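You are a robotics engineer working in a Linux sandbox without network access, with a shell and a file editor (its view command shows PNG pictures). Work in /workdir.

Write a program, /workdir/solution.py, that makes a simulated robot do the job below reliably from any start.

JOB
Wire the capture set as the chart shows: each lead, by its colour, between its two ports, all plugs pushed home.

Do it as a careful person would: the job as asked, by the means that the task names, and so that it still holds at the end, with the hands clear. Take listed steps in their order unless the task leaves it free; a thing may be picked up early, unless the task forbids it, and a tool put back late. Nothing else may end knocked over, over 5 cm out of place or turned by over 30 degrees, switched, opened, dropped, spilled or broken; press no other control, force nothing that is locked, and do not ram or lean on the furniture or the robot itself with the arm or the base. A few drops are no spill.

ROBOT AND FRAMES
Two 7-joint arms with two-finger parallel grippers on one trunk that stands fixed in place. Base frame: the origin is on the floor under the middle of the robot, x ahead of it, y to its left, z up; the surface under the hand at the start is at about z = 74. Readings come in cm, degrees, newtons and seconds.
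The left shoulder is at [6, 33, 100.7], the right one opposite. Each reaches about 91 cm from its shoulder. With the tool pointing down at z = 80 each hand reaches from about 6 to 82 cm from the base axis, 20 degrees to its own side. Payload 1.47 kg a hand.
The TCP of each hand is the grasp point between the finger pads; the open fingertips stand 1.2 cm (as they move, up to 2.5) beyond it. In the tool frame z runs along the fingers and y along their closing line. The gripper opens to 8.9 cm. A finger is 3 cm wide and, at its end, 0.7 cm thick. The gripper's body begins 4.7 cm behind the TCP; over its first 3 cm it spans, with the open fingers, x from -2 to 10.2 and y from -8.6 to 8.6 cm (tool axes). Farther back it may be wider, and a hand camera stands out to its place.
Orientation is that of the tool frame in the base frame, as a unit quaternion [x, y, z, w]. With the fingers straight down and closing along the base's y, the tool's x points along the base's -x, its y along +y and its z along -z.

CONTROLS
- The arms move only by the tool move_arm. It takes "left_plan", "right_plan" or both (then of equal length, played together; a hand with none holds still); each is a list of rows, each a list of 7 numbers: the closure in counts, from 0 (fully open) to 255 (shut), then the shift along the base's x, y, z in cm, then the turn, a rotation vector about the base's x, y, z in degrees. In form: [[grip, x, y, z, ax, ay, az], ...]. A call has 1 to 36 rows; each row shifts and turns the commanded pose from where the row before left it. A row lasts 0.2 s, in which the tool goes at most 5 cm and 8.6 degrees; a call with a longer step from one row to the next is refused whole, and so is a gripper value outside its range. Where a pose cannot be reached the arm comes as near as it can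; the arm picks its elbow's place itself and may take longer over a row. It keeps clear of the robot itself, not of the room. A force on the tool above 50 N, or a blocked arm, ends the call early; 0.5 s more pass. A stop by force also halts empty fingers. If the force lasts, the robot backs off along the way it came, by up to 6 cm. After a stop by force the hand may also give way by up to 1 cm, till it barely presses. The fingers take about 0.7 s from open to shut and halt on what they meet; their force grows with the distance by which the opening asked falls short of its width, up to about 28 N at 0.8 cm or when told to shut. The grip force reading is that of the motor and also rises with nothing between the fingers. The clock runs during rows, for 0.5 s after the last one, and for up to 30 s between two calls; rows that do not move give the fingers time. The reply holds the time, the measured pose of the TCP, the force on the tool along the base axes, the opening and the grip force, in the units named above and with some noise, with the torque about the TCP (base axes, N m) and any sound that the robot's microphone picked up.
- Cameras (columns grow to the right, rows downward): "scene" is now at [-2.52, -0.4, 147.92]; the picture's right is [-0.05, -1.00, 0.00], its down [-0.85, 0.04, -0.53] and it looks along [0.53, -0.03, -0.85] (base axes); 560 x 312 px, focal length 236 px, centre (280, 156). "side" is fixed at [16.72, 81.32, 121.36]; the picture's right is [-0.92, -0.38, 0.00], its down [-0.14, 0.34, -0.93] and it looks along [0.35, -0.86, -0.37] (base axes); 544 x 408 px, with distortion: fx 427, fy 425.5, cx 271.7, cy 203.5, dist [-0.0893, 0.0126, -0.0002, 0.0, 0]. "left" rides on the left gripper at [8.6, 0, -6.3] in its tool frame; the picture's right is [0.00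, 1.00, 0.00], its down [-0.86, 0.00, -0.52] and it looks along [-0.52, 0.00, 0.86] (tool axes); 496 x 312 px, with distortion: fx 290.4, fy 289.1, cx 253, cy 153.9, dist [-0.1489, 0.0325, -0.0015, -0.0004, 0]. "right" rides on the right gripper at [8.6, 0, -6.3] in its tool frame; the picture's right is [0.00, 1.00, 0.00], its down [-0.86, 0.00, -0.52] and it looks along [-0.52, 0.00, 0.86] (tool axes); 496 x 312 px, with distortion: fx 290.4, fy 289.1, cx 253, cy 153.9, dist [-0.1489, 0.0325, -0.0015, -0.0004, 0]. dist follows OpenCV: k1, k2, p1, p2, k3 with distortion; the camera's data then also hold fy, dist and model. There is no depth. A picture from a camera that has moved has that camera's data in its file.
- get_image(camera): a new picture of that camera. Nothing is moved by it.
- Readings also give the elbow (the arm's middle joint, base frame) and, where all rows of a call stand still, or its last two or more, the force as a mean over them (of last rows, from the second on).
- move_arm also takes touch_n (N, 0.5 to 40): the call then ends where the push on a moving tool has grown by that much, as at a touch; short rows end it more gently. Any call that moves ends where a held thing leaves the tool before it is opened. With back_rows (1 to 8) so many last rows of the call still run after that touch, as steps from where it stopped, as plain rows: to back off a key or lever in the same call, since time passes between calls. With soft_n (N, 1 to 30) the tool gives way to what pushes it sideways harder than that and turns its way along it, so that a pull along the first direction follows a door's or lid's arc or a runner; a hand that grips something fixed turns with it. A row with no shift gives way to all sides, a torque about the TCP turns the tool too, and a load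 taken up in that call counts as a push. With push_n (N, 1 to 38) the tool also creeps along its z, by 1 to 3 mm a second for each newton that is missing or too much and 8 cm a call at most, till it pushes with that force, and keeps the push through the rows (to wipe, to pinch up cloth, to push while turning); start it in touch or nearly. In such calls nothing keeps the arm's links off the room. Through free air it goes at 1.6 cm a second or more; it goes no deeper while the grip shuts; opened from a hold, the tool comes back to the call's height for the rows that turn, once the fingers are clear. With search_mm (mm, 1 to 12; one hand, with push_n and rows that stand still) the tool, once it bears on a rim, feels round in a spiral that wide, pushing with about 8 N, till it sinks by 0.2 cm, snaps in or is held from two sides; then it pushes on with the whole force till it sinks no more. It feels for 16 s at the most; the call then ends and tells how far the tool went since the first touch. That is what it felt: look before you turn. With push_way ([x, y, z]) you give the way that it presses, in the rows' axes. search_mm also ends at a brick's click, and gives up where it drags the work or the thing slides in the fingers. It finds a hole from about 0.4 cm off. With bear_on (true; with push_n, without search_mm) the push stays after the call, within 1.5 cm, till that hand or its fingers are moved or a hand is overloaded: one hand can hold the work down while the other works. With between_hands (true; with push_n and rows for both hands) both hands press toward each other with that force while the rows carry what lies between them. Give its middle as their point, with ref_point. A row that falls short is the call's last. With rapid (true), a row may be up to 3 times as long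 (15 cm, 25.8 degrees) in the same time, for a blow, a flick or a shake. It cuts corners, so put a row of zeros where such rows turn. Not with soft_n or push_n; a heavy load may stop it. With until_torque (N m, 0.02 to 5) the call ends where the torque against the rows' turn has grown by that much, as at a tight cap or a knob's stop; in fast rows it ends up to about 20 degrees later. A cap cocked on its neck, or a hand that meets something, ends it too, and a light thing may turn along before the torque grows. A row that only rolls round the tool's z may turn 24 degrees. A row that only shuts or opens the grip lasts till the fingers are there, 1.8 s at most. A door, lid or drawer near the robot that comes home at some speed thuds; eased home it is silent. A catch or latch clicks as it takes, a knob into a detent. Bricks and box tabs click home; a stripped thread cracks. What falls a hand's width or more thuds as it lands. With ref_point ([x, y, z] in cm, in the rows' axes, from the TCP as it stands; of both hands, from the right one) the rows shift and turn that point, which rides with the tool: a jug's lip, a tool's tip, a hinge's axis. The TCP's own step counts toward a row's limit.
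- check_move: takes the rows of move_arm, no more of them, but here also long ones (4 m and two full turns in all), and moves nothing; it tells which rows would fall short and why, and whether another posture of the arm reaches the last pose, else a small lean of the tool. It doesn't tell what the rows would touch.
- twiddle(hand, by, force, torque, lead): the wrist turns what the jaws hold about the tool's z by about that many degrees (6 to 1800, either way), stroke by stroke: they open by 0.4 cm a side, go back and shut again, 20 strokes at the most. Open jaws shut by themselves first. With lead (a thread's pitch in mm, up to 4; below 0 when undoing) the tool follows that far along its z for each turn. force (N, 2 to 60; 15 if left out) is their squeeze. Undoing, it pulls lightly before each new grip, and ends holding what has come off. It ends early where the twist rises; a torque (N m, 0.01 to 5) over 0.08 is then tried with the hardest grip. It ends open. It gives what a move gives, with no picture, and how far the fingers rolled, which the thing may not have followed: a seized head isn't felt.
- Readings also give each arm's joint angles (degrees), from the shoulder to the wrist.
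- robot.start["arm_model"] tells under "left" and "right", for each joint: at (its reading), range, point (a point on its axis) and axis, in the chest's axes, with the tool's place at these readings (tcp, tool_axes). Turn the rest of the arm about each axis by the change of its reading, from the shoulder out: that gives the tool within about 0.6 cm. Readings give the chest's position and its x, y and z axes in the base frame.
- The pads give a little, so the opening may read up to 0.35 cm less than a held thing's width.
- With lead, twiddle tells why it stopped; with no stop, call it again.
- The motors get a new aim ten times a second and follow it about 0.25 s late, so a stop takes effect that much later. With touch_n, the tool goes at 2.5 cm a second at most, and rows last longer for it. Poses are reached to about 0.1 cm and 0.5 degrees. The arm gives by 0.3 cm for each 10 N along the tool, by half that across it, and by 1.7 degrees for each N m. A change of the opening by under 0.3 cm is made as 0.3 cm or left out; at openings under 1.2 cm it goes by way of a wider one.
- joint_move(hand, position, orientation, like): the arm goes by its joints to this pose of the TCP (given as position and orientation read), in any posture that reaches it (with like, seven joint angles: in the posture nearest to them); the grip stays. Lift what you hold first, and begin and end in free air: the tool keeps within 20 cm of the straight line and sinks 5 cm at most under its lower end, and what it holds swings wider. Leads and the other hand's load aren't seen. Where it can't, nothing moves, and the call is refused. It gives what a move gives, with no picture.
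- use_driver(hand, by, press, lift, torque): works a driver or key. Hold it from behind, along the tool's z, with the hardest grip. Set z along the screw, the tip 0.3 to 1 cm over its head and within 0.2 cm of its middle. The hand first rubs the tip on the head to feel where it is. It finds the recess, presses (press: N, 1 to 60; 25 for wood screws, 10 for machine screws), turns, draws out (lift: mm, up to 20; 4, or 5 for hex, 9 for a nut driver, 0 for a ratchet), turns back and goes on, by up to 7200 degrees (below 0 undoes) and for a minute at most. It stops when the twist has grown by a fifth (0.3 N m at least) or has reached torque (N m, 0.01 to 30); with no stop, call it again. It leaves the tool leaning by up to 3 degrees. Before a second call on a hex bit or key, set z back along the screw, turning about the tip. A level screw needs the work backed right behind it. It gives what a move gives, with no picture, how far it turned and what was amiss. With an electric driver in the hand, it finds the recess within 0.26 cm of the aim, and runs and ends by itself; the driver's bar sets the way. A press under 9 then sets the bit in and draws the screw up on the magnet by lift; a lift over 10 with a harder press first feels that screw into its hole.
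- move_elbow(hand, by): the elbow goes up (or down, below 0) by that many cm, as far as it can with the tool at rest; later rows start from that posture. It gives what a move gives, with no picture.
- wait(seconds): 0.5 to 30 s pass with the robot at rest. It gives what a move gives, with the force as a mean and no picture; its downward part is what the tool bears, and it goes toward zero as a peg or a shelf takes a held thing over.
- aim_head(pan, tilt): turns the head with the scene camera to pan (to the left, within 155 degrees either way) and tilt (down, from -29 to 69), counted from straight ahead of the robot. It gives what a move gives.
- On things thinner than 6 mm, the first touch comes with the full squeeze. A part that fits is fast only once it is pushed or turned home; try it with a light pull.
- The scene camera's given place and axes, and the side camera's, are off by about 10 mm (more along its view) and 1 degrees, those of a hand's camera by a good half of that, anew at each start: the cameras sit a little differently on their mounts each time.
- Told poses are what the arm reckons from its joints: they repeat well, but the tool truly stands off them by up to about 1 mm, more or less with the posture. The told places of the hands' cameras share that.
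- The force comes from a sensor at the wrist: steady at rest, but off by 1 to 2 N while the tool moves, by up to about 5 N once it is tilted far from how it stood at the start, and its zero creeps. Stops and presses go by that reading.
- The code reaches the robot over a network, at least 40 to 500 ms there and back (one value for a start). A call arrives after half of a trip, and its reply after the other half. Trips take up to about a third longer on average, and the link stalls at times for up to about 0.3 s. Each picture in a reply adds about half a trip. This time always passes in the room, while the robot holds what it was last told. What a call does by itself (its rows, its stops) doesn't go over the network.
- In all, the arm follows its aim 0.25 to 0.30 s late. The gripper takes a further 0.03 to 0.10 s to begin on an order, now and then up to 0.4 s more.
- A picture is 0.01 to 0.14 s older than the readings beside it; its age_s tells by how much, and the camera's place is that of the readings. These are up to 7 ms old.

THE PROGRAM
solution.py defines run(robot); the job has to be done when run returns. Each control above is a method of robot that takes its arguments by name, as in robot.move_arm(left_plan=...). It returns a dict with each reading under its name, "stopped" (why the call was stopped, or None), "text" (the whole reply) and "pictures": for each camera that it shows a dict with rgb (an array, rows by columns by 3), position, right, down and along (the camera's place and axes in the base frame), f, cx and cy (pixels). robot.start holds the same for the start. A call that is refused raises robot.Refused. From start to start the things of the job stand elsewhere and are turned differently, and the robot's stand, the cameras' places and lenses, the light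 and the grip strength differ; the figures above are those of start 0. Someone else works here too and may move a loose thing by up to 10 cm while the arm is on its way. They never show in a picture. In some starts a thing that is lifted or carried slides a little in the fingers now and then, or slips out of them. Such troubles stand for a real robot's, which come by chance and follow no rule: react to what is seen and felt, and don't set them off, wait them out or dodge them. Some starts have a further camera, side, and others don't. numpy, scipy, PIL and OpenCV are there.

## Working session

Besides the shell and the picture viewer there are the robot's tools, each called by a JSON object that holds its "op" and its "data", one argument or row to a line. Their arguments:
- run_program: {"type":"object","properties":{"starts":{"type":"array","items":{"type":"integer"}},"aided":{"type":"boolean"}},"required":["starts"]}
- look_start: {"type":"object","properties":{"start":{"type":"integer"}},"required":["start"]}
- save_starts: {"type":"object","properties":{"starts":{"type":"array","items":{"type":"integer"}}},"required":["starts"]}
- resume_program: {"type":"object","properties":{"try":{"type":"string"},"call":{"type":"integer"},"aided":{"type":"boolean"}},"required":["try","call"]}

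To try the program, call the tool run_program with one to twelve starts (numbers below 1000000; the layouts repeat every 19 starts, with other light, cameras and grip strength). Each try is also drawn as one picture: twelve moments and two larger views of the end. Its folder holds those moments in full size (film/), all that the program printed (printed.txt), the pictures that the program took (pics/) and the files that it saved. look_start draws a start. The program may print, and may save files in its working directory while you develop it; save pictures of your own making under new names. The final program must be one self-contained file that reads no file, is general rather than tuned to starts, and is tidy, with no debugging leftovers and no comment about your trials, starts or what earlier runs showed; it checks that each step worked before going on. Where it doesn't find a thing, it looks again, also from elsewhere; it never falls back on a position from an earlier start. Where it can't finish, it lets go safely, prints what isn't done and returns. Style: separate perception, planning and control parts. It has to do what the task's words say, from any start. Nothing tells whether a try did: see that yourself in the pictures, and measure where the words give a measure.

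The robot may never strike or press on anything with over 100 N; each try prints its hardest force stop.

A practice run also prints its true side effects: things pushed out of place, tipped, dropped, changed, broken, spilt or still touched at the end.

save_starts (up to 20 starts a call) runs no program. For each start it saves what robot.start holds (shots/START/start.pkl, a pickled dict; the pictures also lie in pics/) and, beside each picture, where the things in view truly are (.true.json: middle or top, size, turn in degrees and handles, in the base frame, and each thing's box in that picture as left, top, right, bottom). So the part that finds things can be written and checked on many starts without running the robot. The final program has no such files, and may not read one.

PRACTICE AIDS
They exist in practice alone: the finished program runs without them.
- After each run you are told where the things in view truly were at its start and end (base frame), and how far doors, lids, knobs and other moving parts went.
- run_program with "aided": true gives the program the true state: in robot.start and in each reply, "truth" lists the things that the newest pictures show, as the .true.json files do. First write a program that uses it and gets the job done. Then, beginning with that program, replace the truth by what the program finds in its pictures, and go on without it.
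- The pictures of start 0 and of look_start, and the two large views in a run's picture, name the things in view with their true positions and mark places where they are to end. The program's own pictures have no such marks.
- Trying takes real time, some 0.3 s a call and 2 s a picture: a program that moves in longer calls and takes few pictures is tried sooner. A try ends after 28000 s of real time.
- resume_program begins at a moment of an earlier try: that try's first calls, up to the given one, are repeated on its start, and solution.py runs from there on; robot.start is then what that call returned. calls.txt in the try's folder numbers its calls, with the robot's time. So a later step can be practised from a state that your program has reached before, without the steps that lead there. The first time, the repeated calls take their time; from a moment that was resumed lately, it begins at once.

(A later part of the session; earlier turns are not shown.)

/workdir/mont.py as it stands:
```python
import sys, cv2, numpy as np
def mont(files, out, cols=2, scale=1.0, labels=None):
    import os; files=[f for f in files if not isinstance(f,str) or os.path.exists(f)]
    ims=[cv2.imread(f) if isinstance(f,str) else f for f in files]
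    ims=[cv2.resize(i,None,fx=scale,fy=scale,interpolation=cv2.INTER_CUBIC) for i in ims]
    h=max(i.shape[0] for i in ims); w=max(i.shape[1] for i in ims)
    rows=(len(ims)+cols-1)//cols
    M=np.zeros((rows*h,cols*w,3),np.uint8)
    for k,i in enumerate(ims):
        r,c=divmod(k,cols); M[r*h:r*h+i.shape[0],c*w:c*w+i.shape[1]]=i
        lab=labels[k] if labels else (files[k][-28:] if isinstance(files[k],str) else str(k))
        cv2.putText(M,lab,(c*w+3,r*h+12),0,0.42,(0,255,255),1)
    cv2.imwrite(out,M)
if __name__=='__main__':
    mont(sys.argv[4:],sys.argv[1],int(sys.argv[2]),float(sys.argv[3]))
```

{"op": "run_program", "data": {
  "starts": [62,59,75,70,69,67,61,55,58,65,68,57]
}}

```text
start 62: the program ran to its end; ended at 1108 s after 583 calls; force stops 0; side effects: none; picture: runs/027_start62/film.png
truly, at the start (base frame, cm): orange lead middle [30.1, 0.5, 74.3]; orange plug middle [38.2, 8.7, 74.5], turned -57.0 degrees; orange plug middle [40.8, 4.6, 74.5], turned -57.0 degrees; blue lead middle [30.1, -8.4, 74.3]; blue plug middle [41.6, -6.6, 74.6], turned -91.0 degrees; blue plug middle [41.2, -11.2, 74.6], turned -97.0 degrees; yellow lead middle [31.0, 34.9, 74.3]; yellow plug middle [42.5, 33.8, 74.6], turned -107.0 degrees; yellow plug middle [41.1, 29.2, 74.6], turned -107.0 degrees; green lead middle [34.4, 16.4, 74.3]; green plug middle [43.9, 23.3, 74.6], turned -66.0 degrees; green plug middle [45.9, 19.0, 74.6], turned -66.0 degrees; lens brush middle [32.0, 39.0, 78.4], turned -90.0 degrees; small spray bottle middle [39.0, 39.5, 79.3], turned -90.0 degrees; worn stick module middle [51.0, -20.0, 76.0], turned -90.0 degrees; wiring chart middle [77.0, 10.7, 92.8], turned -88.0 degrees
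truly, at the end (base frame, cm): orange lead middle [38.0, 27.9, 75.8]; orange plug middle [48.9, 33.4, 77.2], turned -90.0 degrees; orange plug middle [48.9, 22.5, 77.2], turned -90.0 degrees; blue lead middle [37.9, 23.6, 75.8]; blue plug middle [48.9, 28.6, 77.2], turned -90.0 degrees; blue plug middle [48.9, 18.3, 77.2], turned -90.0 degrees; yellow lead middle [38.1, 7.5, 75.6]; yellow plug middle [48.9, 14.1, 77.2], turned -89.0 degrees; yellow plug middle [48.9, 0.7, 77.2], turned -91.0 degrees; green lead middle [38.8, 0.2, 75.8]; green plug middle [49.2, 9.9, 77.2], turned -90.0 degrees; green plug middle [49.2, -9.5, 77.2], turned -90.0 degrees
Done: all plugs were seen home in their ports.
end 1108.3 583

start 59: the program ran to its end; ended at 724 s after 437 calls; force stops 0; side effects: none; picture: runs/027_start59/film.png
truly, at the start (base frame, cm): orange lead middle [26.6, -4.3, 74.3]; orange plug middle [37.8, -6.9, 74.5], turned -115.0 degrees; orange plug middle [35.7, -11.2, 74.5], turned -115.0 degrees; blue lead middle [30.4, -26.8, 74.3]; blue plug middle [39.3, -19.5, 74.6], turned -62.0 degrees; blue plug middle [41.5, -23.7, 74.6], turned -62.0 degrees; yellow lead middle [28.7, 12.7, 74.3]; yellow plug middle [38.4, 19.0, 74.6], turned -69.0 degrees; yellow plug middle [40.1, 14.5, 74.6], turned -69.0 degrees; green lead middle [35.0, -6.5, 74.4]; green plug middle [46.5, -8.7, 74.6], turned -112.0 degrees; green plug middle [44.7, -13.2, 74.6], turned -112.0 degrees; red scrap tray middle [40.0, -34.5, 75.0], turned -90.0 degrees; small spray bottle middle [39.0, 24.5, 79.3], turned -90.0 degrees; worn stick module middle [51.0, -35.0, 76.0], turned -90.0 degrees; lens brush middle [32.0, 24.0, 78.4], turned -90.0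 degrees
truly, at the end (base frame, cm): orange lead middle [38.0, 13.1, 75.7]; orange plug middle [48.9, 18.4, 77.2], turned -90.0 degrees; orange plug middle [48.9, 7.5, 77.2], turned -90.0 degrees; blue lead middle [37.9, 8.6, 75.6]; blue plug middle [48.9, 13.6, 77.2], turned -90.0 degrees; blue plug middle [48.9, 3.3, 77.2], turned -90.0 degrees; yellow lead middle [38.1, -7.7, 75.6]; yellow plug middle [48.9, -0.9, 77.2], turned -90.0 degrees; yellow plug middle [48.9, -14.3, 77.2], turned -90.0 degrees; green lead middle [38.9, -14.8, 75.6]; green plug middle [49.2, -5.1, 77.2], turned -90.0 degrees; green plug middle [49.2, -24.5, 77.2], turned -90.0 degrees
Done: all plugs were seen home in their ports.
end 723.5 437

start 75: the program ran to its end; ended at 1339 s after 768 calls; force stops 0; side effects: none; picture: runs/027_start75/film.png
truly, at the start (base frame, cm): orange lead middle [45.1, 8.8, 74.8]; orange plug middle [55.8, 5.0, 74.5], turned -122.0 degrees; orange plug middle [53.3, 0.9, 74.5], turned -122.0 degrees; blue lead middle [34.8, -4.4, 74.3]; blue plug middle [46.4, -4.8, 74.6], turned -104.0 degrees; blue plug middle [45.2, -9.5, 74.6], turned -104.0 degrees; yellow lead middle [40.2, 16.0, 74.4]; yellow plug middle [48.9, 23.7, 74.6], turned -62.0 degrees; yellow plug middle [51.2, 19.5, 74.6], turned -62.0 degrees; green lead middle [39.2, 12.2, 74.4]; green plug middle [50.7, 13.4, 74.6], turned -95.0 degrees; green plug middle [50.8, 10.0, 74.6], turned -90.0 degrees; lens brush middle [42.0, 34.0, 78.4], turned -90.0 degrees; red scrap tray middle [50.0, -24.5, 75.0], turned -90.0 degrees; small spray bottle middle [49.0, 34.5, 79.3], turned -90.0 degrees; worn stick module middle [61.0, -25.0, 76.0], turned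 -90.0 degrees
truly, at the end (base frame, cm): orange lead middle [48.0, 23.0, 75.9]; orange plug middle [58.9, 28.4, 77.2], turned -90.0 degrees; orange plug middle [59.0, 17.5, 77.2], turned -90.0 degrees; blue lead middle [47.9, 18.5, 75.8]; blue plug middle [58.9, 23.6, 77.3], turned -91.0 degrees; blue plug middle [58.9, 13.3, 77.2], turned -90.0 degrees; yellow lead middle [48.1, 2.4, 76.2]; yellow plug middle [58.9, 9.1, 77.2], turned -90.0 degrees; yellow plug middle [58.9, -4.3, 77.2], turned -90.0 degrees; green lead middle [48.9, -4.5, 76.1]; green plug middle [59.2, 4.9, 77.2], turned -89.0 degrees; green plug middle [59.2, -14.5, 77.2], turned -75.0 degrees
Done: all plugs were seen home in their ports.
end 1338.9 768

start 70: the program ran to its end; ended at 802 s after 484 calls; force stops 0; side effects: kit brush tipped; picture: runs/027_start70/film.png
truly, at the start (base frame, cm): orange lead middle [33.6, -2.8, 74.4]; orange plug middle [44.3, -7.3, 74.5], turned -126.0 degrees; orange plug middle [41.4, -11.2, 74.6], turned -125.0 degrees; blue lead middle [40.9, -9.5, 74.3]; blue plug middle [51.8, -13.1, 74.6], turned -120.0 degrees; blue plug middle [49.4, -17.3, 74.6], turned -120.0 degrees; yellow lead middle [34.5, 21.3, 74.3]; yellow plug middle [45.6, 18.0, 74.6], turned -120.0 degrees; yellow plug middle [43.3, 13.9, 74.6], turned -120.0 degrees; green lead middle [41.2, 12.6, 74.4]; green plug middle [52.6, 10.4, 74.6], turned -111.0 degrees; green plug middle [50.9, 5.9, 74.6], turned -111.0 degrees; lens brush middle [37.0, 24.0, 78.4], turned -90.0 degrees; small spray bottle middle [44.0, 24.5, 79.3], turned -90.0 degrees; red scrap tray middle [45.0, -34.5, 75.0], turned -90.0 degrees; worn stick module middle [56.0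, -35.0, 76.0], turned -90.0 degrees
truly, at the end (base frame, cm): orange lead middle [43.0, 13.2, 75.7]; orange plug middle [53.9, 18.4, 77.2], turned -90.0 degrees; orange plug middle [53.9, 7.5, 77.2], turned -90.0 degrees; blue lead middle [42.9, 8.6, 75.6]; blue plug middle [53.9, 13.6, 77.2], turned -90.0 degrees; blue plug middle [53.9, 3.3, 77.2], turned -90.0 degrees; yellow lead middle [43.1, -7.6, 75.6]; yellow plug middle [53.9, -0.9, 77.2], turned -90.0 degrees; yellow plug middle [54.0, -14.3, 77.2], turned -90.0 degrees; green lead middle [43.9, -14.6, 75.5]; green plug middle [54.2, -5.1, 77.2], turned -90.0 degrees; green plug middle [54.2, -24.5, 77.2], turned -90.0 degrees
Done: all plugs were seen home in their ports.
end 801.5 484

start 69: the program ran to its end; ended at 1217 s after 592 calls; force stops 0; side effects: none; picture: runs/027_start69/film.png
truly, at the start (base frame, cm): orange lead middle [34.1, -1.6, 74.4]; orange plug middle [43.0, 4.1, 74.5], turned -77.0 degrees; orange plug middle [46.2, 0.6, 74.5], turned -74.0 degrees; blue lead middle [33.5, -6.9, 74.4]; blue plug middle [44.7, -10.2, 74.6], turned -122.0 degrees; blue plug middle [42.2, -14.4, 74.6], turned -117.0 degrees; yellow lead middle [33.3, 17.3, 74.3]; yellow plug middle [43.7, 22.7, 74.6], turned -71.0 degrees; yellow plug middle [44.5, 18.5, 74.6], turned -74.0 degrees; green lead middle [32.6, 11.7, 74.4]; green plug middle [44.2, 11.2, 74.6], turned -102.0 degrees; green plug middle [43.7, 8.3, 74.6], turned -97.0 degrees; worn stick module middle [51.0, -25.0, 76.0], turned -90.0 degrees; red scrap tray middle [40.0, -24.5, 75.0], turned -90.0 degrees; pink parts holder middle [51.0, -25.0, 74.5], turned -90.0 degrees; lens brush middle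 [32.0, 34.0, 78.4], turned -90.0 degrees
truly, at the end (base frame, cm): orange lead middle [38.0, 23.1, 75.8]; orange plug middle [48.9, 28.4, 77.2], turned -90.0 degrees; orange plug middle [49.0, 17.5, 77.2], turned -90.0 degrees; blue lead middle [37.9, 18.5, 75.6]; blue plug middle [48.9, 23.6, 77.2], turned -90.0 degrees; blue plug middle [48.9, 13.3, 77.2], turned -90.0 degrees; yellow lead middle [38.1, 2.4, 75.6]; yellow plug middle [48.9, 9.1, 77.2], turned -90.0 degrees; yellow plug middle [48.9, -4.3, 77.2], turned -91.0 degrees; green lead middle [38.8, -4.9, 75.9]; green plug middle [49.2, 4.9, 77.2], turned -90.0 degrees; green plug middle [49.2, -14.5, 77.2], turned -90.0 degrees
Done: all plugs were seen home in their ports.
end 1216.8 592

start 67: the program ran to its end; ended at 1200 s after 626 calls; force stops 0; side effects: none; picture: runs/027_start67/film.png
truly, at the start (base frame, cm): orange lead middle [24.1, -1.2, 74.3]; orange plug middle [35.1, 2.2, 74.5], turned -85.0 degrees; orange plug middle [35.5, -2.6, 74.5], turned -85.0 degrees; blue lead middle [27.3, -24.3, 74.3]; blue plug middle [36.8, -17.8, 74.6], turned -67.0 degrees; blue plug middle [38.6, -22.2, 74.6], turned -67.0 degrees; yellow lead middle [32.9, 19.9, 74.3]; yellow plug middle [44.6, 18.5, 74.6], turned -114.0 degrees; yellow plug middle [42.6, 14.1, 74.6], turned -114.0 degrees; green lead middle [36.0, -0.4, 74.5]; green plug middle [47.7, -0.8, 74.6], turned -106.0 degrees; green plug middle [46.4, -5.5, 74.6], turned -106.0 degrees; small spray bottle middle [39.0, 24.5, 79.3], turned -90.0 degrees; lens brush middle [32.0, 24.0, 78.4], turned -90.0 degrees; red scrap tray middle [40.0, -34.5, 75.0], turned -90.0 degrees; worn stick module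 middle [51.0, -35.0, 76.0], turned -90.0 degrees
truly, at the end (base frame, cm): orange lead middle [38.0, 12.9, 75.6]; orange plug middle [48.9, 18.4, 77.2], turned -90.0 degrees; orange plug middle [48.9, 7.5, 77.2], turned -90.0 degrees; blue lead middle [37.9, 8.5, 75.8]; blue plug middle [48.9, 13.6, 77.2], turned -90.0 degrees; blue plug middle [48.9, 3.3, 77.2], turned -90.0 degrees; yellow lead middle [38.2, -8.1, 75.6]; yellow plug middle [48.9, -0.9, 77.2], turned -90.0 degrees; yellow plug middle [48.9, -14.3, 77.1], turned -90.0 degrees; green lead middle [38.8, -14.9, 75.6]; green plug middle [49.2, -5.1, 77.2], turned -90.0 degrees; green plug middle [49.2, -24.5, 77.2], turned -90.0 degrees
Done: all plugs were seen home in their ports.
end 1200.0 626

start 61: the program ran to its end; ended at 852 s after 486 calls; force stops 0; side effects: none; picture: runs/027_start61/film.png
truly, at the start (base frame, cm): orange lead middle [32.5, 10.8, 74.3]; orange plug middle [43.5, 7.4, 74.5], turned -119.0 degrees; orange plug middle [41.2, 3.2, 74.5], turned -119.0 degrees; blue lead middle [36.3, -2.5, 74.3]; blue plug middle [47.1, 1.6, 74.6], turned -82.0 degrees; blue plug middle [47.8, -3.2, 74.6], turned -82.0 degrees; yellow lead middle [24.2, 26.0, 74.3]; yellow plug middle [35.8, 26.6, 74.6], turned -99.0 degrees; yellow plug middle [35.0, 21.9, 74.6], turned -99.0 degrees; green lead middle [35.7, 18.4, 74.6]; green plug middle [47.0, 21.3, 74.6], turned -87.0 degrees; green plug middle [47.2, 16.6, 74.6], turned -87.0 degrees; small spray bottle middle [39.0, 39.5, 79.3], turned -90.0 degrees; lens brush middle [32.0, 39.0, 78.4], turned -90.0 degrees; caddy middle [54.5, 52.2, 75.4], turned -90.0 degrees; duster middle [31.4, 54.3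, 76.1], its own corners [[23.3, 59.2, 74.3], [30.2, 53.6, 74.1], [27.3, 49.5, 76.2], [39.2, 65.3, 74.1]], 28% lying open
truly, at the end (base frame, cm): orange lead middle [38.0, 27.9, 75.6]; orange plug middle [48.9, 33.4, 77.2], turned -90.0 degrees; orange plug middle [48.9, 22.5, 77.2], turned -90.0 degrees; blue lead middle [37.9, 23.5, 75.9]; blue plug middle [48.9, 28.6, 77.2], turned -90.0 degrees; blue plug middle [48.9, 18.3, 77.2], turned -90.0 degrees; yellow lead middle [44.0, 13.4, 76.8]; yellow plug middle [48.9, 14.2, 77.2], turned -91.0 degrees; yellow plug middle [48.9, 0.7, 77.2], turned -90.0 degrees; green lead middle [38.8, 0.2, 75.7]; green plug middle [49.2, 9.9, 77.2], turned -90.0 degrees; green plug middle [49.2, -9.5, 77.2], turned -90.0 degrees
Done: all plugs were seen home in their ports.
end 852.0 486

start 55: the program ran to its end; ended at 736 s after 424 calls; force stops 0; side effects: none; picture: runs/027_start55/film.png
truly, at the start (base frame, cm): orange lead middle [36.4, -3.9, 74.3]; orange plug middle [47.9, -5.2, 74.5], turned -108.0 degrees; orange plug middle [46.4, -9.7, 74.5], turned -108.0 degrees; blue lead middle [35.4, -21.1, 74.3]; blue plug middle [46.1, -16.5, 74.6], turned -79.0 degrees; blue plug middle [47.0, -21.2, 74.6], turned -79.0 degrees; yellow lead middle [40.7, 11.8, 74.3]; yellow plug middle [50.4, 18.1, 74.6], turned -69.0 degrees; yellow plug middle [52.1, 13.6, 74.6], turned -69.0 degrees; green lead middle [46.3, -1.3, 74.3]; green plug middle [57.7, 0.0, 74.6], turned -88.0 degrees; green plug middle [57.8, -4.8, 74.6], turned -88.0 degrees; lens brush middle [42.0, 24.0, 78.4], turned -90.0 degrees; small spray bottle middle [49.0, 24.5, 79.3], turned -90.0 degrees; red scrap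 tray middle [50.0, -34.5, 75.0], turned -90.0 degrees; worn stick module middle [61.0, -35.0, 76.0], turned -90.0 degrees
truly, at the end (base frame, cm): orange lead middle [48.0, 13.1, 75.8]; orange plug middle [58.9, 18.4, 77.2], turned -90.0 degrees; orange plug middle [58.9, 7.5, 77.2], turned -90.0 degrees; blue lead middle [47.9, 8.6, 75.7]; blue plug middle [58.9, 13.6, 77.2], turned -90.0 degrees; blue plug middle [58.9, 3.3, 77.2], turned -90.0 degrees; yellow lead middle [48.1, -7.6, 75.6]; yellow plug middle [58.9, -0.9, 77.2], turned -90.0 degrees; yellow plug middle [59.0, -14.3, 77.2], turned -90.0 degrees; green lead middle [48.9, -14.4, 75.5]; green plug middle [59.2, -5.1, 77.2], turned -90.0 degrees; green plug middle [59.2, -24.5, 77.2], turned -90.0 degrees
Done: all plugs were seen home in their ports.
end 735.8 424

start 58: the program ran to its end; ended at 865 s after 476 calls; force stops 0; side effects: none; picture: runs/027_start58/film.png
truly, at the start (base frame, cm): orange lead middle [34.4, -4.0, 74.3]; orange plug middle [44.0, 2.4, 74.5], turned -69.0 degrees; orange plug middle [45.7, -2.1, 74.5], turned -69.0 degrees; blue lead middle [34.0, -16.3, 74.3]; blue plug middle [43.0, -9.0, 74.6], turned -63.0 degrees; blue plug middle [45.2, -13.3, 74.6], turned -63.0 degrees; yellow lead middle [35.5, 29.7, 74.3]; yellow plug middle [46.8, 27.3, 74.6], turned -114.0 degrees; yellow plug middle [44.8, 22.9, 74.6], turned -114.0 degrees; green lead middle [35.5, 7.8, 74.3]; green plug middle [46.0, 13.0, 74.6], turned -75.0 degrees; green plug middle [47.2, 8.4, 74.6], turned -75.0 degrees; small spray bottle middle [44.0, 34.5, 79.3], turned -90.0 degrees; lens brush middle [37.0, 34.0, 78.4], turned -90.0 degrees; duster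 middle [36.4, 49.3, 76.1], its own corners [[28.3, 54.2, 74.3], [35.1, 48.7, 74.1], [32.3, 44.5, 76.2], [44.2, 60.3, 74.1]], 28% lying open; caddy middle [59.5, 47.2, 75.4], turned -90.0 degrees
truly, at the end (base frame, cm): orange lead middle [42.9, 23.1, 75.7]; orange plug middle [53.9, 28.4, 77.2], turned -90.0 degrees; orange plug middle [53.9, 17.6, 77.2], turned -91.0 degrees; blue lead middle [42.9, 18.6, 75.7]; blue plug middle [53.9, 23.6, 77.2], turned -90.0 degrees; blue plug middle [53.9, 13.3, 77.1], turned -90.0 degrees; yellow lead middle [43.1, 2.6, 75.6]; yellow plug middle [53.9, 9.1, 77.2], turned -90.0 degrees; yellow plug middle [53.9, -4.3, 77.2], turned -90.0 degrees; green lead middle [43.8, -4.7, 75.8]; green plug middle [54.2, 4.9, 77.2], turned -90.0 degrees; green plug middle [54.2, -14.5, 77.2], turned -90.0 degrees
Done: all plugs were seen home in their ports.
end 864.6 476

start 65: the program ran to its end; ended at 965 s after 570 calls; force stops 0; side effects: none; picture: runs/027_start65/film.png
truly, at the start (base frame, cm): orange lead middle [35.4, -1.8, 74.4]; orange plug middle [46.1, -6.1, 74.5], turned -124.0 degrees; orange plug middle [43.4, -10.1, 74.5], turned -125.0 degrees; blue lead middle [26.1, -12.9, 74.3]; blue plug middle [37.5, -14.8, 74.6], turned -111.0 degrees; blue plug middle [35.7, -19.2, 74.6], turned -111.0 degrees; yellow lead middle [32.2, 13.0, 74.5]; yellow plug middle [43.2, 17.3, 74.6], turned -79.0 degrees; yellow plug middle [43.5, 12.5, 74.6], turned -79.0 degrees; green lead middle [28.7, 6.3, 74.4]; green plug middle [40.2, 5.3, 74.6], turned -109.0 degrees; green plug middle [39.4, 0.5, 74.6], turned -103.0 degrees; small spray bottle middle [39.0, 24.5, 79.3], turned -90.0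 degrees; lens brush middle [32.0, 24.0, 78.4], turned -90.0 degrees; worn stick module middle [51.0, -35.0, 76.0], turned -90.0 degrees; red scrap tray middle [40.0, -34.5, 75.0], turned -90.0 degrees
truly, at the end (base frame, cm): orange lead middle [38.0, 13.2, 75.6]; orange plug middle [48.9, 18.4, 77.2], turned -90.0 degrees; orange plug middle [48.9, 7.5, 77.2], turned -90.0 degrees; blue lead middle [37.9, 8.5, 75.7]; blue plug middle [48.9, 13.6, 77.2], turned -90.0 degrees; blue plug middle [48.9, 3.3, 77.2], turned -90.0 degrees; yellow lead middle [38.2, -7.5, 75.6]; yellow plug middle [48.9, -0.9, 77.2], turned -90.0 degrees; yellow plug middle [49.0, -14.3, 77.2], turned -90.0 degrees; green lead middle [38.8, -14.7, 75.9]; green plug middle [49.2, -5.1, 77.2], turned -90.0 degrees; green plug middle [49.2, -24.5, 77.2], turned -90.0 degrees
Done: all plugs were seen home in their ports.
end 964.7 570

start 68: the program ran to its end; ended at 826 s after 435 calls; force stops 0; side effects: none; picture: runs/027_start68/film.png
truly, at the start (base frame, cm): orange lead middle [37.5, -7.5, 74.3]; orange plug middle [48.8, -9.6, 74.5], turned -113.0 degrees; orange plug middle [46.9, -14.0, 74.5], turned -113.0 degrees; blue lead middle [43.1, -28.2, 74.3]; blue plug middle [54.6, -27.1, 74.6], turned -96.0 degrees; blue plug middle [54.0, -31.8, 74.6], turned -96.0 degrees; yellow lead middle [34.6, 3.2, 74.3]; yellow plug middle [45.2, 7.8, 74.6], turned -79.0 degrees; yellow plug middle [46.1, 3.1, 74.6], turned -79.0 degrees; green lead middle [51.0, -9.8, 74.7]; green plug middle [55.1, -12.8, 74.6], turned -82.0 degrees; green plug middle [55.8, -17.6, 74.6], turned -82.0 degrees; lens brush middle [42.0, 19.0, 78.4], turned -90.0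 degrees; small spray bottle middle [49.0, 19.5, 79.3], turned -90.0 degrees; red scrap tray middle [50.0, -39.5, 75.0], turned -90.0 degrees; worn stick module middle [61.0, -40.0, 76.0], turned -90.0 degrees
truly, at the end (base frame, cm): orange lead middle [48.0, 8.0, 75.7]; orange plug middle [58.9, 13.4, 77.2], turned -90.0 degrees; orange plug middle [58.9, 2.5, 77.2], turned -90.0 degrees; blue lead middle [47.9, 3.6, 75.6]; blue plug middle [58.9, 8.6, 77.2], turned -90.0 degrees; blue plug middle [59.0, -1.7, 77.2], turned -90.0 degrees; yellow lead middle [48.1, -12.4, 75.7]; yellow plug middle [59.0, -5.9, 77.2], turned -90.0 degrees; yellow plug middle [58.9, -19.3, 77.2], turned -90.0 degrees; green lead middle [50.0, -18.5, 76.3]; green plug middle [59.2, -10.1, 77.2], turned -90.0 degrees; green plug middle [59.2, -29.5, 77.2], turned -90.0 degrees
Done: all plugs were seen home in their ports.
end 825.5 435

start 57: the program ran to its end; ended at 4700 s after 2498 calls; force stops 0; side effects: none; picture: runs/027_start57/film.png
truly, at the start (base frame, cm): orange lead middle [36.4, 4.2, 74.3]; orange plug middle [47.9, 3.9, 74.5], turned -103.0 degrees; orange plug middle [46.8, -0.7, 74.5], turned -103.0 degrees; blue lead middle [32.0, -12.0, 74.3]; blue plug middle [43.1, -8.8, 74.6], turned -86.0 degrees; blue plug middle [43.4, -13.6, 74.6], turned -86.0 degrees; yellow lead middle [33.7, 20.9, 74.3]; yellow plug middle [45.0, 23.2, 74.6], turned -90.0 degrees; yellow plug middle [45.0, 18.5, 74.6], turned -90.0 degrees; green lead middle [43.9, 14.5, 74.5]; green plug middle [52.0, 21.9, 74.6], turned -103.0 degrees; green plug middle [51.0, 17.2, 74.6], turned -101.0 degrees; small spray bottle middle [44.0, 34.5,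 79.3], turned -90.0 degrees; lens brush middle [37.0, 34.0, 78.4], turned -90.0 degrees; duster middle [36.4, 49.3, 76.1], its own corners [[28.3, 54.2, 74.3], [35.2, 48.6, 74.1], [32.3, 44.5, 76.2], [44.2, 60.3, 74.1]], 28% lying open; caddy middle [59.5, 47.2, 75.4], turned -90.0 degrees
truly, at the end (base frame, cm): orange lead middle [33.1, -24.0, 74.3]; orange plug middle [35.6, -34.5, 74.5], turned 166.0 degrees; orange plug middle [27.6, -35.6, 74.5], turned 172.0 degrees; blue lead middle [32.0, -12.0, 74.3]; blue plug middle [43.1, -8.8, 74.6], turned -86.0 degrees; blue plug middle [43.4, -13.6, 74.6], turned -86.0 degrees; yellow lead middle [34.5, 4.2, 74.3]; yellow plug middle [45.4, 9.7, 74.6], turned -90.0 degrees; yellow plug middle [45.7, -0.5, 74.6], turned -87.0 degrees; green lead middle [38.2, 18.2, 74.4]; green plug middle [49.5, 20.7, 74.6], turned -128.0 degrees; green plug middle [45.5, 15.9, 74.6], turned -138.0 degrees
Setback: the yellow plug does not go home.
Setback: the yellow plug does not go home.
Setback: the yellow plug does not go home.
Setback: the yellow plug does not go home.
Setback: the yellow plug does not go home.
Setback: the yellow plug does not go home.
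Setback: the yellow plug does not go home.
Setback: the yellow plug does not go home.
Setback: the yellow plug does not go home.
Setback: the yellow plug does not go home.
Setback: the yellow plug does not go home.
Setback: the yellow plug does not go home.
Setback: the yellow plug does not go home.
Setback: the yellow plug does not go home.
Setback: the yellow plug does not go home.
Setback: the yellow plug does not go home.
Setback: the yellow plug does not go home.
Setback: the yellow plug does not go home.
Setback: the yellow plug does not go home.
Setback: the yellow plug does not go home.
Setback: the yellow plug does not go home.
Setback: the yellow plug does not go home.
Setback: the yellow plug does not go home.
Setback: the yellow plug does not go home.
Setback: the yellow plug does not go home.
Not done: these leads are not wired: orange, blue, yellow, green.
end 4700.1 2498
```

```bash
cd /workdir && cat exp/brief.sh && head -120 runs/027_start57/notes.txt | cut -c1-200
```

```text
#!/bin/sh
# brief notes of a run: $1 run, $2 first call, $3 last call
awk -v a=${2:-0} -v b=${3:-99999} '$1>=a && $1<=b' /workdir/runs/$1/notes.txt | grep -E "==|!!|STOP|REFUSED|search|Trace|Error|cross|HEARD" | grep -v "HEARD snap" | cut -c1-4,12-150
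  47   75.5 face 55.98 table 73.91 z 76.81 y [ 28.44  23.64  17.54  13.34   9.19   4.99  -4.21 -14.46]
  51   82.7 survey o:[[46, 0, -12], [48, 4, -12]] b:[[43, -9, 0], [43, -13, 6]] y:[[45, 23, 0], [45, 18, 6]] g:[[52, 22, -12], [50, 17, -6]]
  55   92.4 cross ('green', 'yellow') set()
  55   92.4 19.06 4094 o@32,-17,-90 y@28,2,0 Y G o@28,16,0 o@28,20,0 O b@28,18,0 B
  55   92.4 == MOVE o@32,-17,-90
  69  125.5 pinch right [29.21  4.98 74.21] 270.60 2.20 0.75 0.11
  75  137.0 down [-0.02  0.03  0.03]
  77  139.3 gap 0.32
  89  166.9 survey o:[[28, -35, -96], [36, -34, -102]] b:[[43, -14, 6], [43, -9, 6]] y:[[45, 23, 0], [45, 18, 0]] g:[[52, 22, -12], [50, 17, -6]]
  89  166.9 16.84 3813 y@28,2,0 Y G o@28,20,0 O b@28,18,0 B
  89  166.9 barred o@28,20,0
  89  166.9 17.84 4414 y@28,2,0 Y G o@28,14,0 o@28,20,0 O b@28,18,0 B
  89  166.9 == MOVE y@28,2,0
  92  181.6 pinch right [26.57 20.52 74.21] -90.92 2.20 0.00 -0.19
  96  190.1 down [-0.   -0.01  0.01]
  98  192.8 gap 0.32
 110  220.1 survey o:[[28, -35, -102], [36, -34, -108]] b:[[43, -9, 6], [43, -14, 6]] y:[[46, 5, -6], [45, -3, 0]] g:[[50, 18, -6], [51, 22, -6]]
 110  220.1 12.10 364 Y G o@28,20,0 O b@28,18,0 B
 110  220.1 barred o@28,20,0
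 110  220.1 13.10 1106 Y G o@28,14,0 o@28,20,0 O b@28,18,0 B
 110  220.1 == PLUG yellow [45.1 -3.5] 0 -> -4.2
 116  234.6 stereo 13 0.00
 116  234.6 fit right [45.04 -3.51 74.51] -1.49 0.01 [-0.06 -0.01  0.  ]
 119  240.8 gap 2.11 0.05
 122  246.5 tilt 0.50 [53.7  -4.21 79.03]
 124  249.2    step [-1.91 -4.1  78.88] [-7. -0.  1.] False
 125  250.6    step [-1.89 -4.1  78.9 ] [-12.  -2.   2.] False
 126  251.9    eased [-3. -0.  1.]
 127  269.3 search [52.34 -4.33 79.44] [-7.65  0.28  0.81] [0.55, -0.32, 0.62] 
 128  270.6    step [-1.35 -4.32 79.48] [-9. -5. -9.] False
 129  271.9 HEARD snap
 129  271.9    step [-0.89 -4.33 79.42] [-13.  -5.  -2.] True
 130  273.3    eased [ -4.  -3. -10.]
 134  278.5 seat 0.85 0.09 -0.47 0.02
 137  284.2 gap 2.11 0.09
 139  286.9    step [-0.84 -4.28 79.12] [-7. -2.  5.] False
 140  288.2    step [-0.82 -4.28 79.14] [-11.  -1.   3.] False
 141  289.6    step [-0.82 -4.27 79.15] [-16.  -1.   3.] False
 142  290.9    step [-0.79 -4.26 79.16] [-22.  -2.   4.] False
 143  292.2    eased [-2. -0.  1.]
 146  295.9 seat 0.84 0.10 -0.47 0.02
 149  301.7 gap 2.08 0.00
 151  304.4    step [-0.86 -4.27 79.03] [-6. -2.  3.] False
 152  305.8    step [-0.85 -4.27 79.04] [-12.  -1.   4.] False
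 153  307.1    step [-0.81 -4.28 79.09] [-16.  -1.   3.] False
 154  308.4    step [-0.79 -4.27 79.09] [-22.  -1.   3.] False
 155  309.8    eased [-2.  1. -0.]
 158  313.4 seat 0.86 0.08 -0.63 0.02
 161  319.1 gap 2.11 0.00
 163  321.8    step [-0.88 -4.24 79.02] [-8. -2.  4.] False
 164  323.2    step [-0.87 -4.26 79.03] [-11.  -1.   2.] False
 165  324.5    step [-0.86 -4.26 79.04] [-16.  -1.   3.] False
 166  325.8    step [-0.82 -4.27 79.05] [-23.  -2.   4.] False
 167  327.2    eased [-2.  1. -0.]
 170  330.9 seat 0.86 0.10 -0.51 0.02
 170  330.9 == UNPLUG yellow -4.2
 174  334.8 seat 0.84 0.09 -0.53 0.02
 177  340.7 gap 2.11 -0.02
 178  342.4 HEARD pop
 182  351.1 !! Setback: the yellow plug does not go home.
 189  363.0 survey o:[[28, -35, -102], [36, -34, -102]] b:[[43, -9, 6], [43, -14, 6]] y:[[39, -3, -12], [45, 5, 0]] g:[[50, 18, -6], [51, 22, -6]]
 189  363.0 15.35 1338 Y G o@28,20,0 O b@28,18,0 B
 189  363.0 barred o@28,20,0
 189  363.0 16.35 1742 Y G o@28,14,0 o@28,20,0 O b@28,18,0 B
 189  363.0 == PLUG yellow [39.3 -2.6] -12 -> -4.2
 195  377.9 stereo 13 0.00
 195  377.9 fit right [39.32 -2.57 74.51] -10.23 0.00 [0.02 0.03 0.  ]
 198  383.9 gap 2.11 0.01
 201  390.5 tilt 0.50 [53.7  -4.21 78.99]
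 203  393.2    step [-1.91 -4.18 78.97] [-7. -1.  2.] False
 204  394.5    step [-1.9  -4.17 78.99] [-12.  -2.   2.] False
 205  395.8    eased [-3. -0.  0.]
 206  410.3 search [52.55 -4.33 79.39] [-7.34  0.69  0.02] [0.77, -0.18, 0.44] ): it sank and bears again, or is held from two sides; the com
 207  411.7    step [-1.14 -4.32 79.4 ] [-7. -2.  3.] False
 208  413.0 HEARD snap
 208  413.0    step [-0.97 -4.32 79.42] [-10.  -1.   3.] True
 209  414.4    eased [-1.  0. -1.]
 212  418.0 seat 0.86 0.11 0.10 0.02
 215  423.7 gap 2.11 -0.04
 217  426.4    step [-0.9  -4.23 78.96] [-8. -3.  4.] False
 218  427.7    step [-0.88 -4.24 78.98] [-11.  -1.   2.] False
 219  429.1    step [-0.86 -4.25 78.99] [-17.  -0.   3.] False
 220  430.4    step [-0.83 -4.24 78.98] [-23.  -2.   4.] False
 221  431.7    eased [-2. -0. -0.]
 224  435.4 seat 0.85 0.09 -0.50 0.02
 227  441.1 gap 2.11 -0.12
 229  443.8    step [-0.93 -4.25 78.91] [-7. -2.  4.] False
 230  445.1    step [-0.92 -4.25 78.93] [-10.  -1.   3.] False
 231  446.5    step [-0.9  -4.26 78.94] [-15.  -0.   2.] False
 232  447.8    step [-0.86 -4.25 78.89] [-21.  -3.   4.] False
 233  449.2    eased [-0.  0. -1.]
 236  452.9 seat 0.86 0.11 -0.46 0.02
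 239  458.8 gap 2.11 0.00
 241  461.5    step [-0.77 -4.26 79.06] [-6. -1.  3.] False
 242  462.8    step [-0.75 -4.26 79.07] [-10.  -1.   4.] False
 243  464.2    step [-0.74 -4.25 79.09] [-17.  -2.   3.] False
 244  465.5    step [-0.73 -4.26 79.09] [-21.  -1.   3.] False
 245  466.9    eased [-1.  0. -0.]
 248  470.5 seat 0.85 0.08 -0.48 0.02
 248  470.5 == UNPLUG yellow -4.2
 252  474.8 seat 0.90 0.10 -0.51 0.01
 255  480.5 gap 2.11 -0.01
 256  482.2 HEARD pop
 260  491.0 !! Setback: the yellow plug does not go home.
 267  502.9 survey o:[[28, -35, -102], [36, -34, -102]] b:[[43, -9, 6], [43, -14, 0]] y:[[44, 6, 0], [39, -2, -6]] g:[[52, 22, -12], [50, 18, -6]]
 267  502.9 16.15 1946 y@28,2,0 Y G o@28,20,0 O b@28,18,0 B
 267  502.9 barred o@28,20,0
 267  502.9 17.15 2302 y@28,2,0 Y G o@28,14,0 o@28,20,0 O b@28,18,0 B
 267  502.9 == MOVE y@28,2,0
 270  514.1 pinch right [25.3   6.77 74.21] -135.18 2.20 0.25 -0.21
 273  521.5 down [0.05 0.02 0.  ]
 275  523.8 gap 0.32
 287  550.4 survey o:[[28, -35, -102], [36, -34, -102]] b:[[43, -9, 6], [43, -14, 6]] y:[[45, 7, 0], [45, -3, 0]] g:[[50, 18, -6], [51, 22, -6]]
 287  550.4 16.62 1343 Y G o@28,20,0 O b@28,18,0 B
 287  550.4 barred o@28,20,0
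 287  550.4 17.62 1672 Y G o@28,14,0 o@28,20,0 O b@28,18,0 B
 287  550.4 == PLUG yellow [44.8 -3. ] 0 -> -4.2
 293  568.3 stereo 13 0.00
 293  568.3 fit right [44.74 -2.94 74.51] 3.78 0.00 [-0.06  0.06  0.  ]
 296  574.8 gap 2.08 0.05
```

View /workdir/runs/027_start70/film.png

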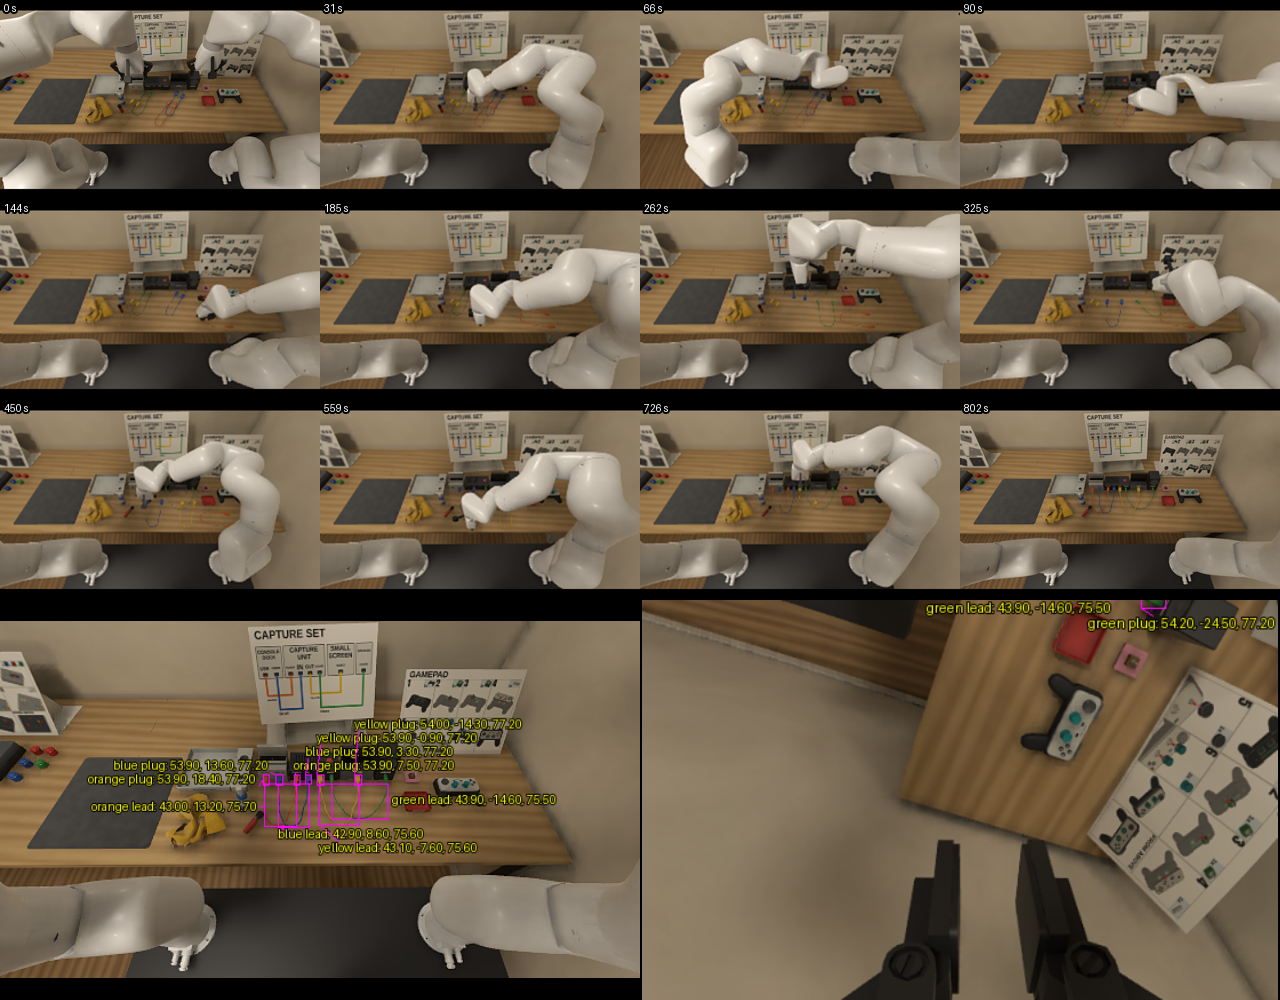

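```bash
cd /workdir && for d in runs/02[4-7]_start*; do echo "$d $(grep -m1 ' face ' $d/notes.txt | cut -c12-120)"; done; exp/brief.sh 027_start70; cat /tmp/m.py; cat /tmp/el.py
```

```text
runs/024_start19  face 55.02 table 73.92 z 77.26 y [ 28.37  23.57  17.47  13.27   9.07   4.87  -4.33 -14.53]
runs/024_start21  face 50.09 table 73.96 z 77.28 y [ 18.38  13.63   7.48   3.28  -0.87  -5.07 -14.27 -24.52]
runs/024_start23  face 50.13 table 73.89 z 77.23 y [33.38 28.58 22.48 18.28 14.08  9.88  0.68 -9.52]
runs/024_start24  face 50.10 table 73.97 z 77.28 y [33.38 28.58 22.48 18.28 14.08  9.88  0.68 -9.57]
runs/024_start26  face 59.95 table 73.86 z 77.11 y [33.4 28.6 22.5 18.3 14.1  9.9  0.7 -9.5]
runs/024_start29  face 50.03 table 73.90 z 77.19 y [ 18.38  13.58   7.48   3.33  -0.87  -5.12 -14.32 -24.52]
runs/024_start30  face 60.02 table 73.90 z 77.16 y [ 13.49   8.69   2.54  -1.61  -5.86 -10.06 -19.21 -29.41]
runs/024_start31  face 50.05 table 73.92 z 77.17 y [ 28.37  23.62  17.47  13.27   9.07   4.87  -4.28 -14.53]
runs/024_start33  face 50.00 table 73.91 z 77.22 y [ 23.34  18.54  12.44   8.24   4.04  -0.16  -9.36 -19.56]
runs/024_start34  face 55.15 table 73.92 z 77.32 y [ 28.32  23.52  17.42  13.22   9.02   4.82  -4.38 -14.58]
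runs/024_start35  face 55.04 table 73.95 z 77.30 y [ 23.36  18.61  12.51   8.31   4.11  -0.09  -9.29 -19.49]
runs/024_start37  face 60.03 table 73.92 z 77.26 y [ 28.41  23.61  17.51  13.31   9.11   4.91  -4.29 -14.49]
runs/025_start24 
runs/026_start38  face 55.08 table 73.90 z 77.22 y [ 28.43  23.63  17.53  13.33   9.13   4.93  -4.27 -14.47]
runs/026_start40  face 50.18 table 73.94 z 77.20 y [ 18.41  13.61   7.46   3.26  -0.94  -5.14 -14.34 -24.54]
runs/026_start41  face 50.03 table 73.91 z 77.16 y [ 23.32  18.52  12.42   8.22   4.07  -0.18  -9.38 -19.58]
runs/026_start43  face 50.05 table 73.87 z 77.18 y [33.39 28.59 22.49 18.29 14.09  9.89  0.69 -9.51]
runs/026_start44  face 55.10 table 73.94 z 77.30 y [ 18.3   13.5    7.4    3.2   -1.    -5.2  -14.4  -24.45]
runs/026_start45  face 60.05 table 73.90 z 77.24 y [33.34 28.59 22.49 18.29 14.04  9.84  0.69 -9.51]
runs/026_start47  face 54.96 table 73.87 z 77.13 y [ 28.43  23.63  17.58  13.38   9.18   4.98  -4.22 -14.42]
runs/026_start48  face 49.93 table 73.91 z 77.16 y [ 18.45  13.65   7.5    3.3   -0.9   -5.1  -14.35 -24.5 ]
runs/026_start50  face 50.02 table 73.91 z 77.22 y [ 28.43  23.63  17.53  13.33   9.13   4.93  -4.27 -14.47]
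runs/026_start51  face 55.02 table 73.94 z 77.20 y [ 18.43  13.58   7.48   3.28  -0.92  -5.12 -14.27 -24.42]
runs/026_start52  face 50.04 table 73.94 z 77.22 y [ 23.41  18.61  12.51   8.31   4.11  -0.09  -9.29 -19.49]
runs/026_start56  face 60.07 table 73.92 z 77.20 y [ 28.39  23.54  17.44  13.24   9.04   4.84  -4.36 -14.56]
runs/027_start55  face 59.98 table 73.80 z 77.15 y [ 18.36  13.56   7.46   3.26  -0.94  -5.14 -14.34 -24.49]
runs/027_start57  face 55.98 table 73.91 z 76.81 y [ 28.44  23.64  17.54  13.34   9.19   4.99  -4.21 -14.46]
runs/027_start58  face 54.97 table 73.92 z 77.22 y [ 28.38  23.58  17.48  13.28   9.08   4.88  -4.32 -14.52]
runs/027_start59  face 50.02 table 73.92 z 77.15 y [ 18.39  13.59   7.49   3.29  -0.91  -5.11 -14.31 -24.51]
runs/027_start61  face 49.98 table 73.93 z 77.17 y [33.38 28.63 22.53 18.33 14.13  9.93  0.73 -9.47]
runs/027_start62  face 49.98 table 73.94 z 77.28 y [33.35 28.45 22.35 18.15 13.95  9.75  0.6  -9.6 ]
runs/027_start65  face 50.02 table 73.88 z 77.13 y [ 18.36  13.56   7.46   3.26  -0.94  -5.14 -14.34 -24.54]
runs/027_start67  face 50.01 table 73.91 z 77.16 y [ 18.35  13.55   7.45   3.3   -0.9   -5.1  -14.35 -24.55]
runs/027_start68  face 60.09 table 73.94 z 77.19 y [ 13.47   8.67   2.57  -1.63  -5.83 -10.03 -19.23 -29.43]
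runs/027_start69  face 50.10 table 73.93 z 77.24 y [ 28.38  23.58  17.48  13.33   9.13   4.93  -4.32 -14.47]
runs/027_start70  face 55.07 table 73.93 z 77.24 y [ 18.45  13.65   7.55   3.35  -0.85  -5.05 -14.2  -24.4 ]
runs/027_start75  face 60.19 table 73.90 z 76.95 y [ 28.66  23.86  17.71  13.46   9.26   5.06  -4.14 -14.34]
  62 cross ('blue', 'orange') {('orange', 'blue')}
  66 cross ('green', 'yellow') {('green', 'yellow')}
  66 == MOVE o@32,-27,-90
  91 == MOVE b@27,0,0
 111 == MOVE g@27,-18,0
 131 == MOVE b@27,4,0
 151 == PLUG green [ 43.6 -23.6] 0 -> -24.4
 181 == PLUG green [ 44.6 -13. ] 36 -> -5.0
 213 == MOVE y@27,-18,0
 238 == PLUG blue [44.5  8.2] 0 -> 13.7
 268 == PLUG blue [44.8 -2. ] -42 -> 3.4
 297 == MOVE o@27,4,0
 318 == PLUG orange [43.9  8.6] -6 -> 18.5
 347 == PLUG orange [44.2 -2.3] -42 -> 7.6
 376 == MOVE y@27,-4,0
 396 == PLUG yellow [44.5  0.4] -6 -> -0.8
 424 == PLUG yellow [ 43.8 -12. ] -36 -> -14.2
 447 == INSPECT
 484 !! Done: all plugs were seen home in their ports.
import sys,glob,cv2; sys.path.insert(0,'/workdir')
from mont import mont
import pickle,numpy as np
# usage: run:call ... (picture at or before the call; survey pairs are merged)
ims=[];labs=[]
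for a in sys.argv[2:]:
    r,n=a.split(':'); n=int(n)
    if '_' not in r: r=sorted(glob.glob(f'/workdir/runs/*_start{r}'))[-1].split('/')[-1]
    fs=[f for f in sorted(glob.glob(f'/workdir/runs/{r}/p[0-9]*.jpg')) if int(f[-8:-4])<=n]
    im=cv2.imread(fs[-1])
    if len(fs)>1 and int(fs[-1][-8:-4])-int(fs[-2][-8:-4])==2:
        b=cv2.imread(fs[-2])
        if np.median(np.abs(im.astype(int)-b))<5: im=np.where((cv2.blur(im.max(2),(3,3))>cv2.blur(b.max(2),(3,3)))[...,None],im,b)
    ims.append(np.ascontiguousarray(im[::-1,::-1])); labs.append(r+':'+fs[-1][-8:-4])
mont(ims,'/workdir/v/a.png',int(sys.argv[1]),1.0,labs)
exec(open('/workdir/exp/env.py').read())
np.set_printoptions(precision=1,suppress=True,linewidth=200)
run=sys.argv[1]; st,calls=load(f'/workdir/runs/{run}/record.pkl')
for a,b in zip(sys.argv[2::2],sys.argv[3::2]):
  print()
  for n in range(int(a),int(b)+1):
    name,k,r=calls[n-1]
    if name not in('move_arm','joint_move') or isinstance(r,str): continue
    s=k.get('hand') or ('left' if 'left_plan' in k else 'right')
    R=Rotation.from_quat(r[s+'_orientation']); yaw=bearing(-R.apply([1,0,0]))
    print(n,name[0],s[0],len(k.get(s+'_plan',[])),np.array(r[s+'_position']),round(yaw),'elb',np.array(r[s+'_elbow']),np.array(r[s+'_joint angles']).round().astype(int),np.array(r[s+'_contact_force']).round(),(r['stopped'] or '')[:40])
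```

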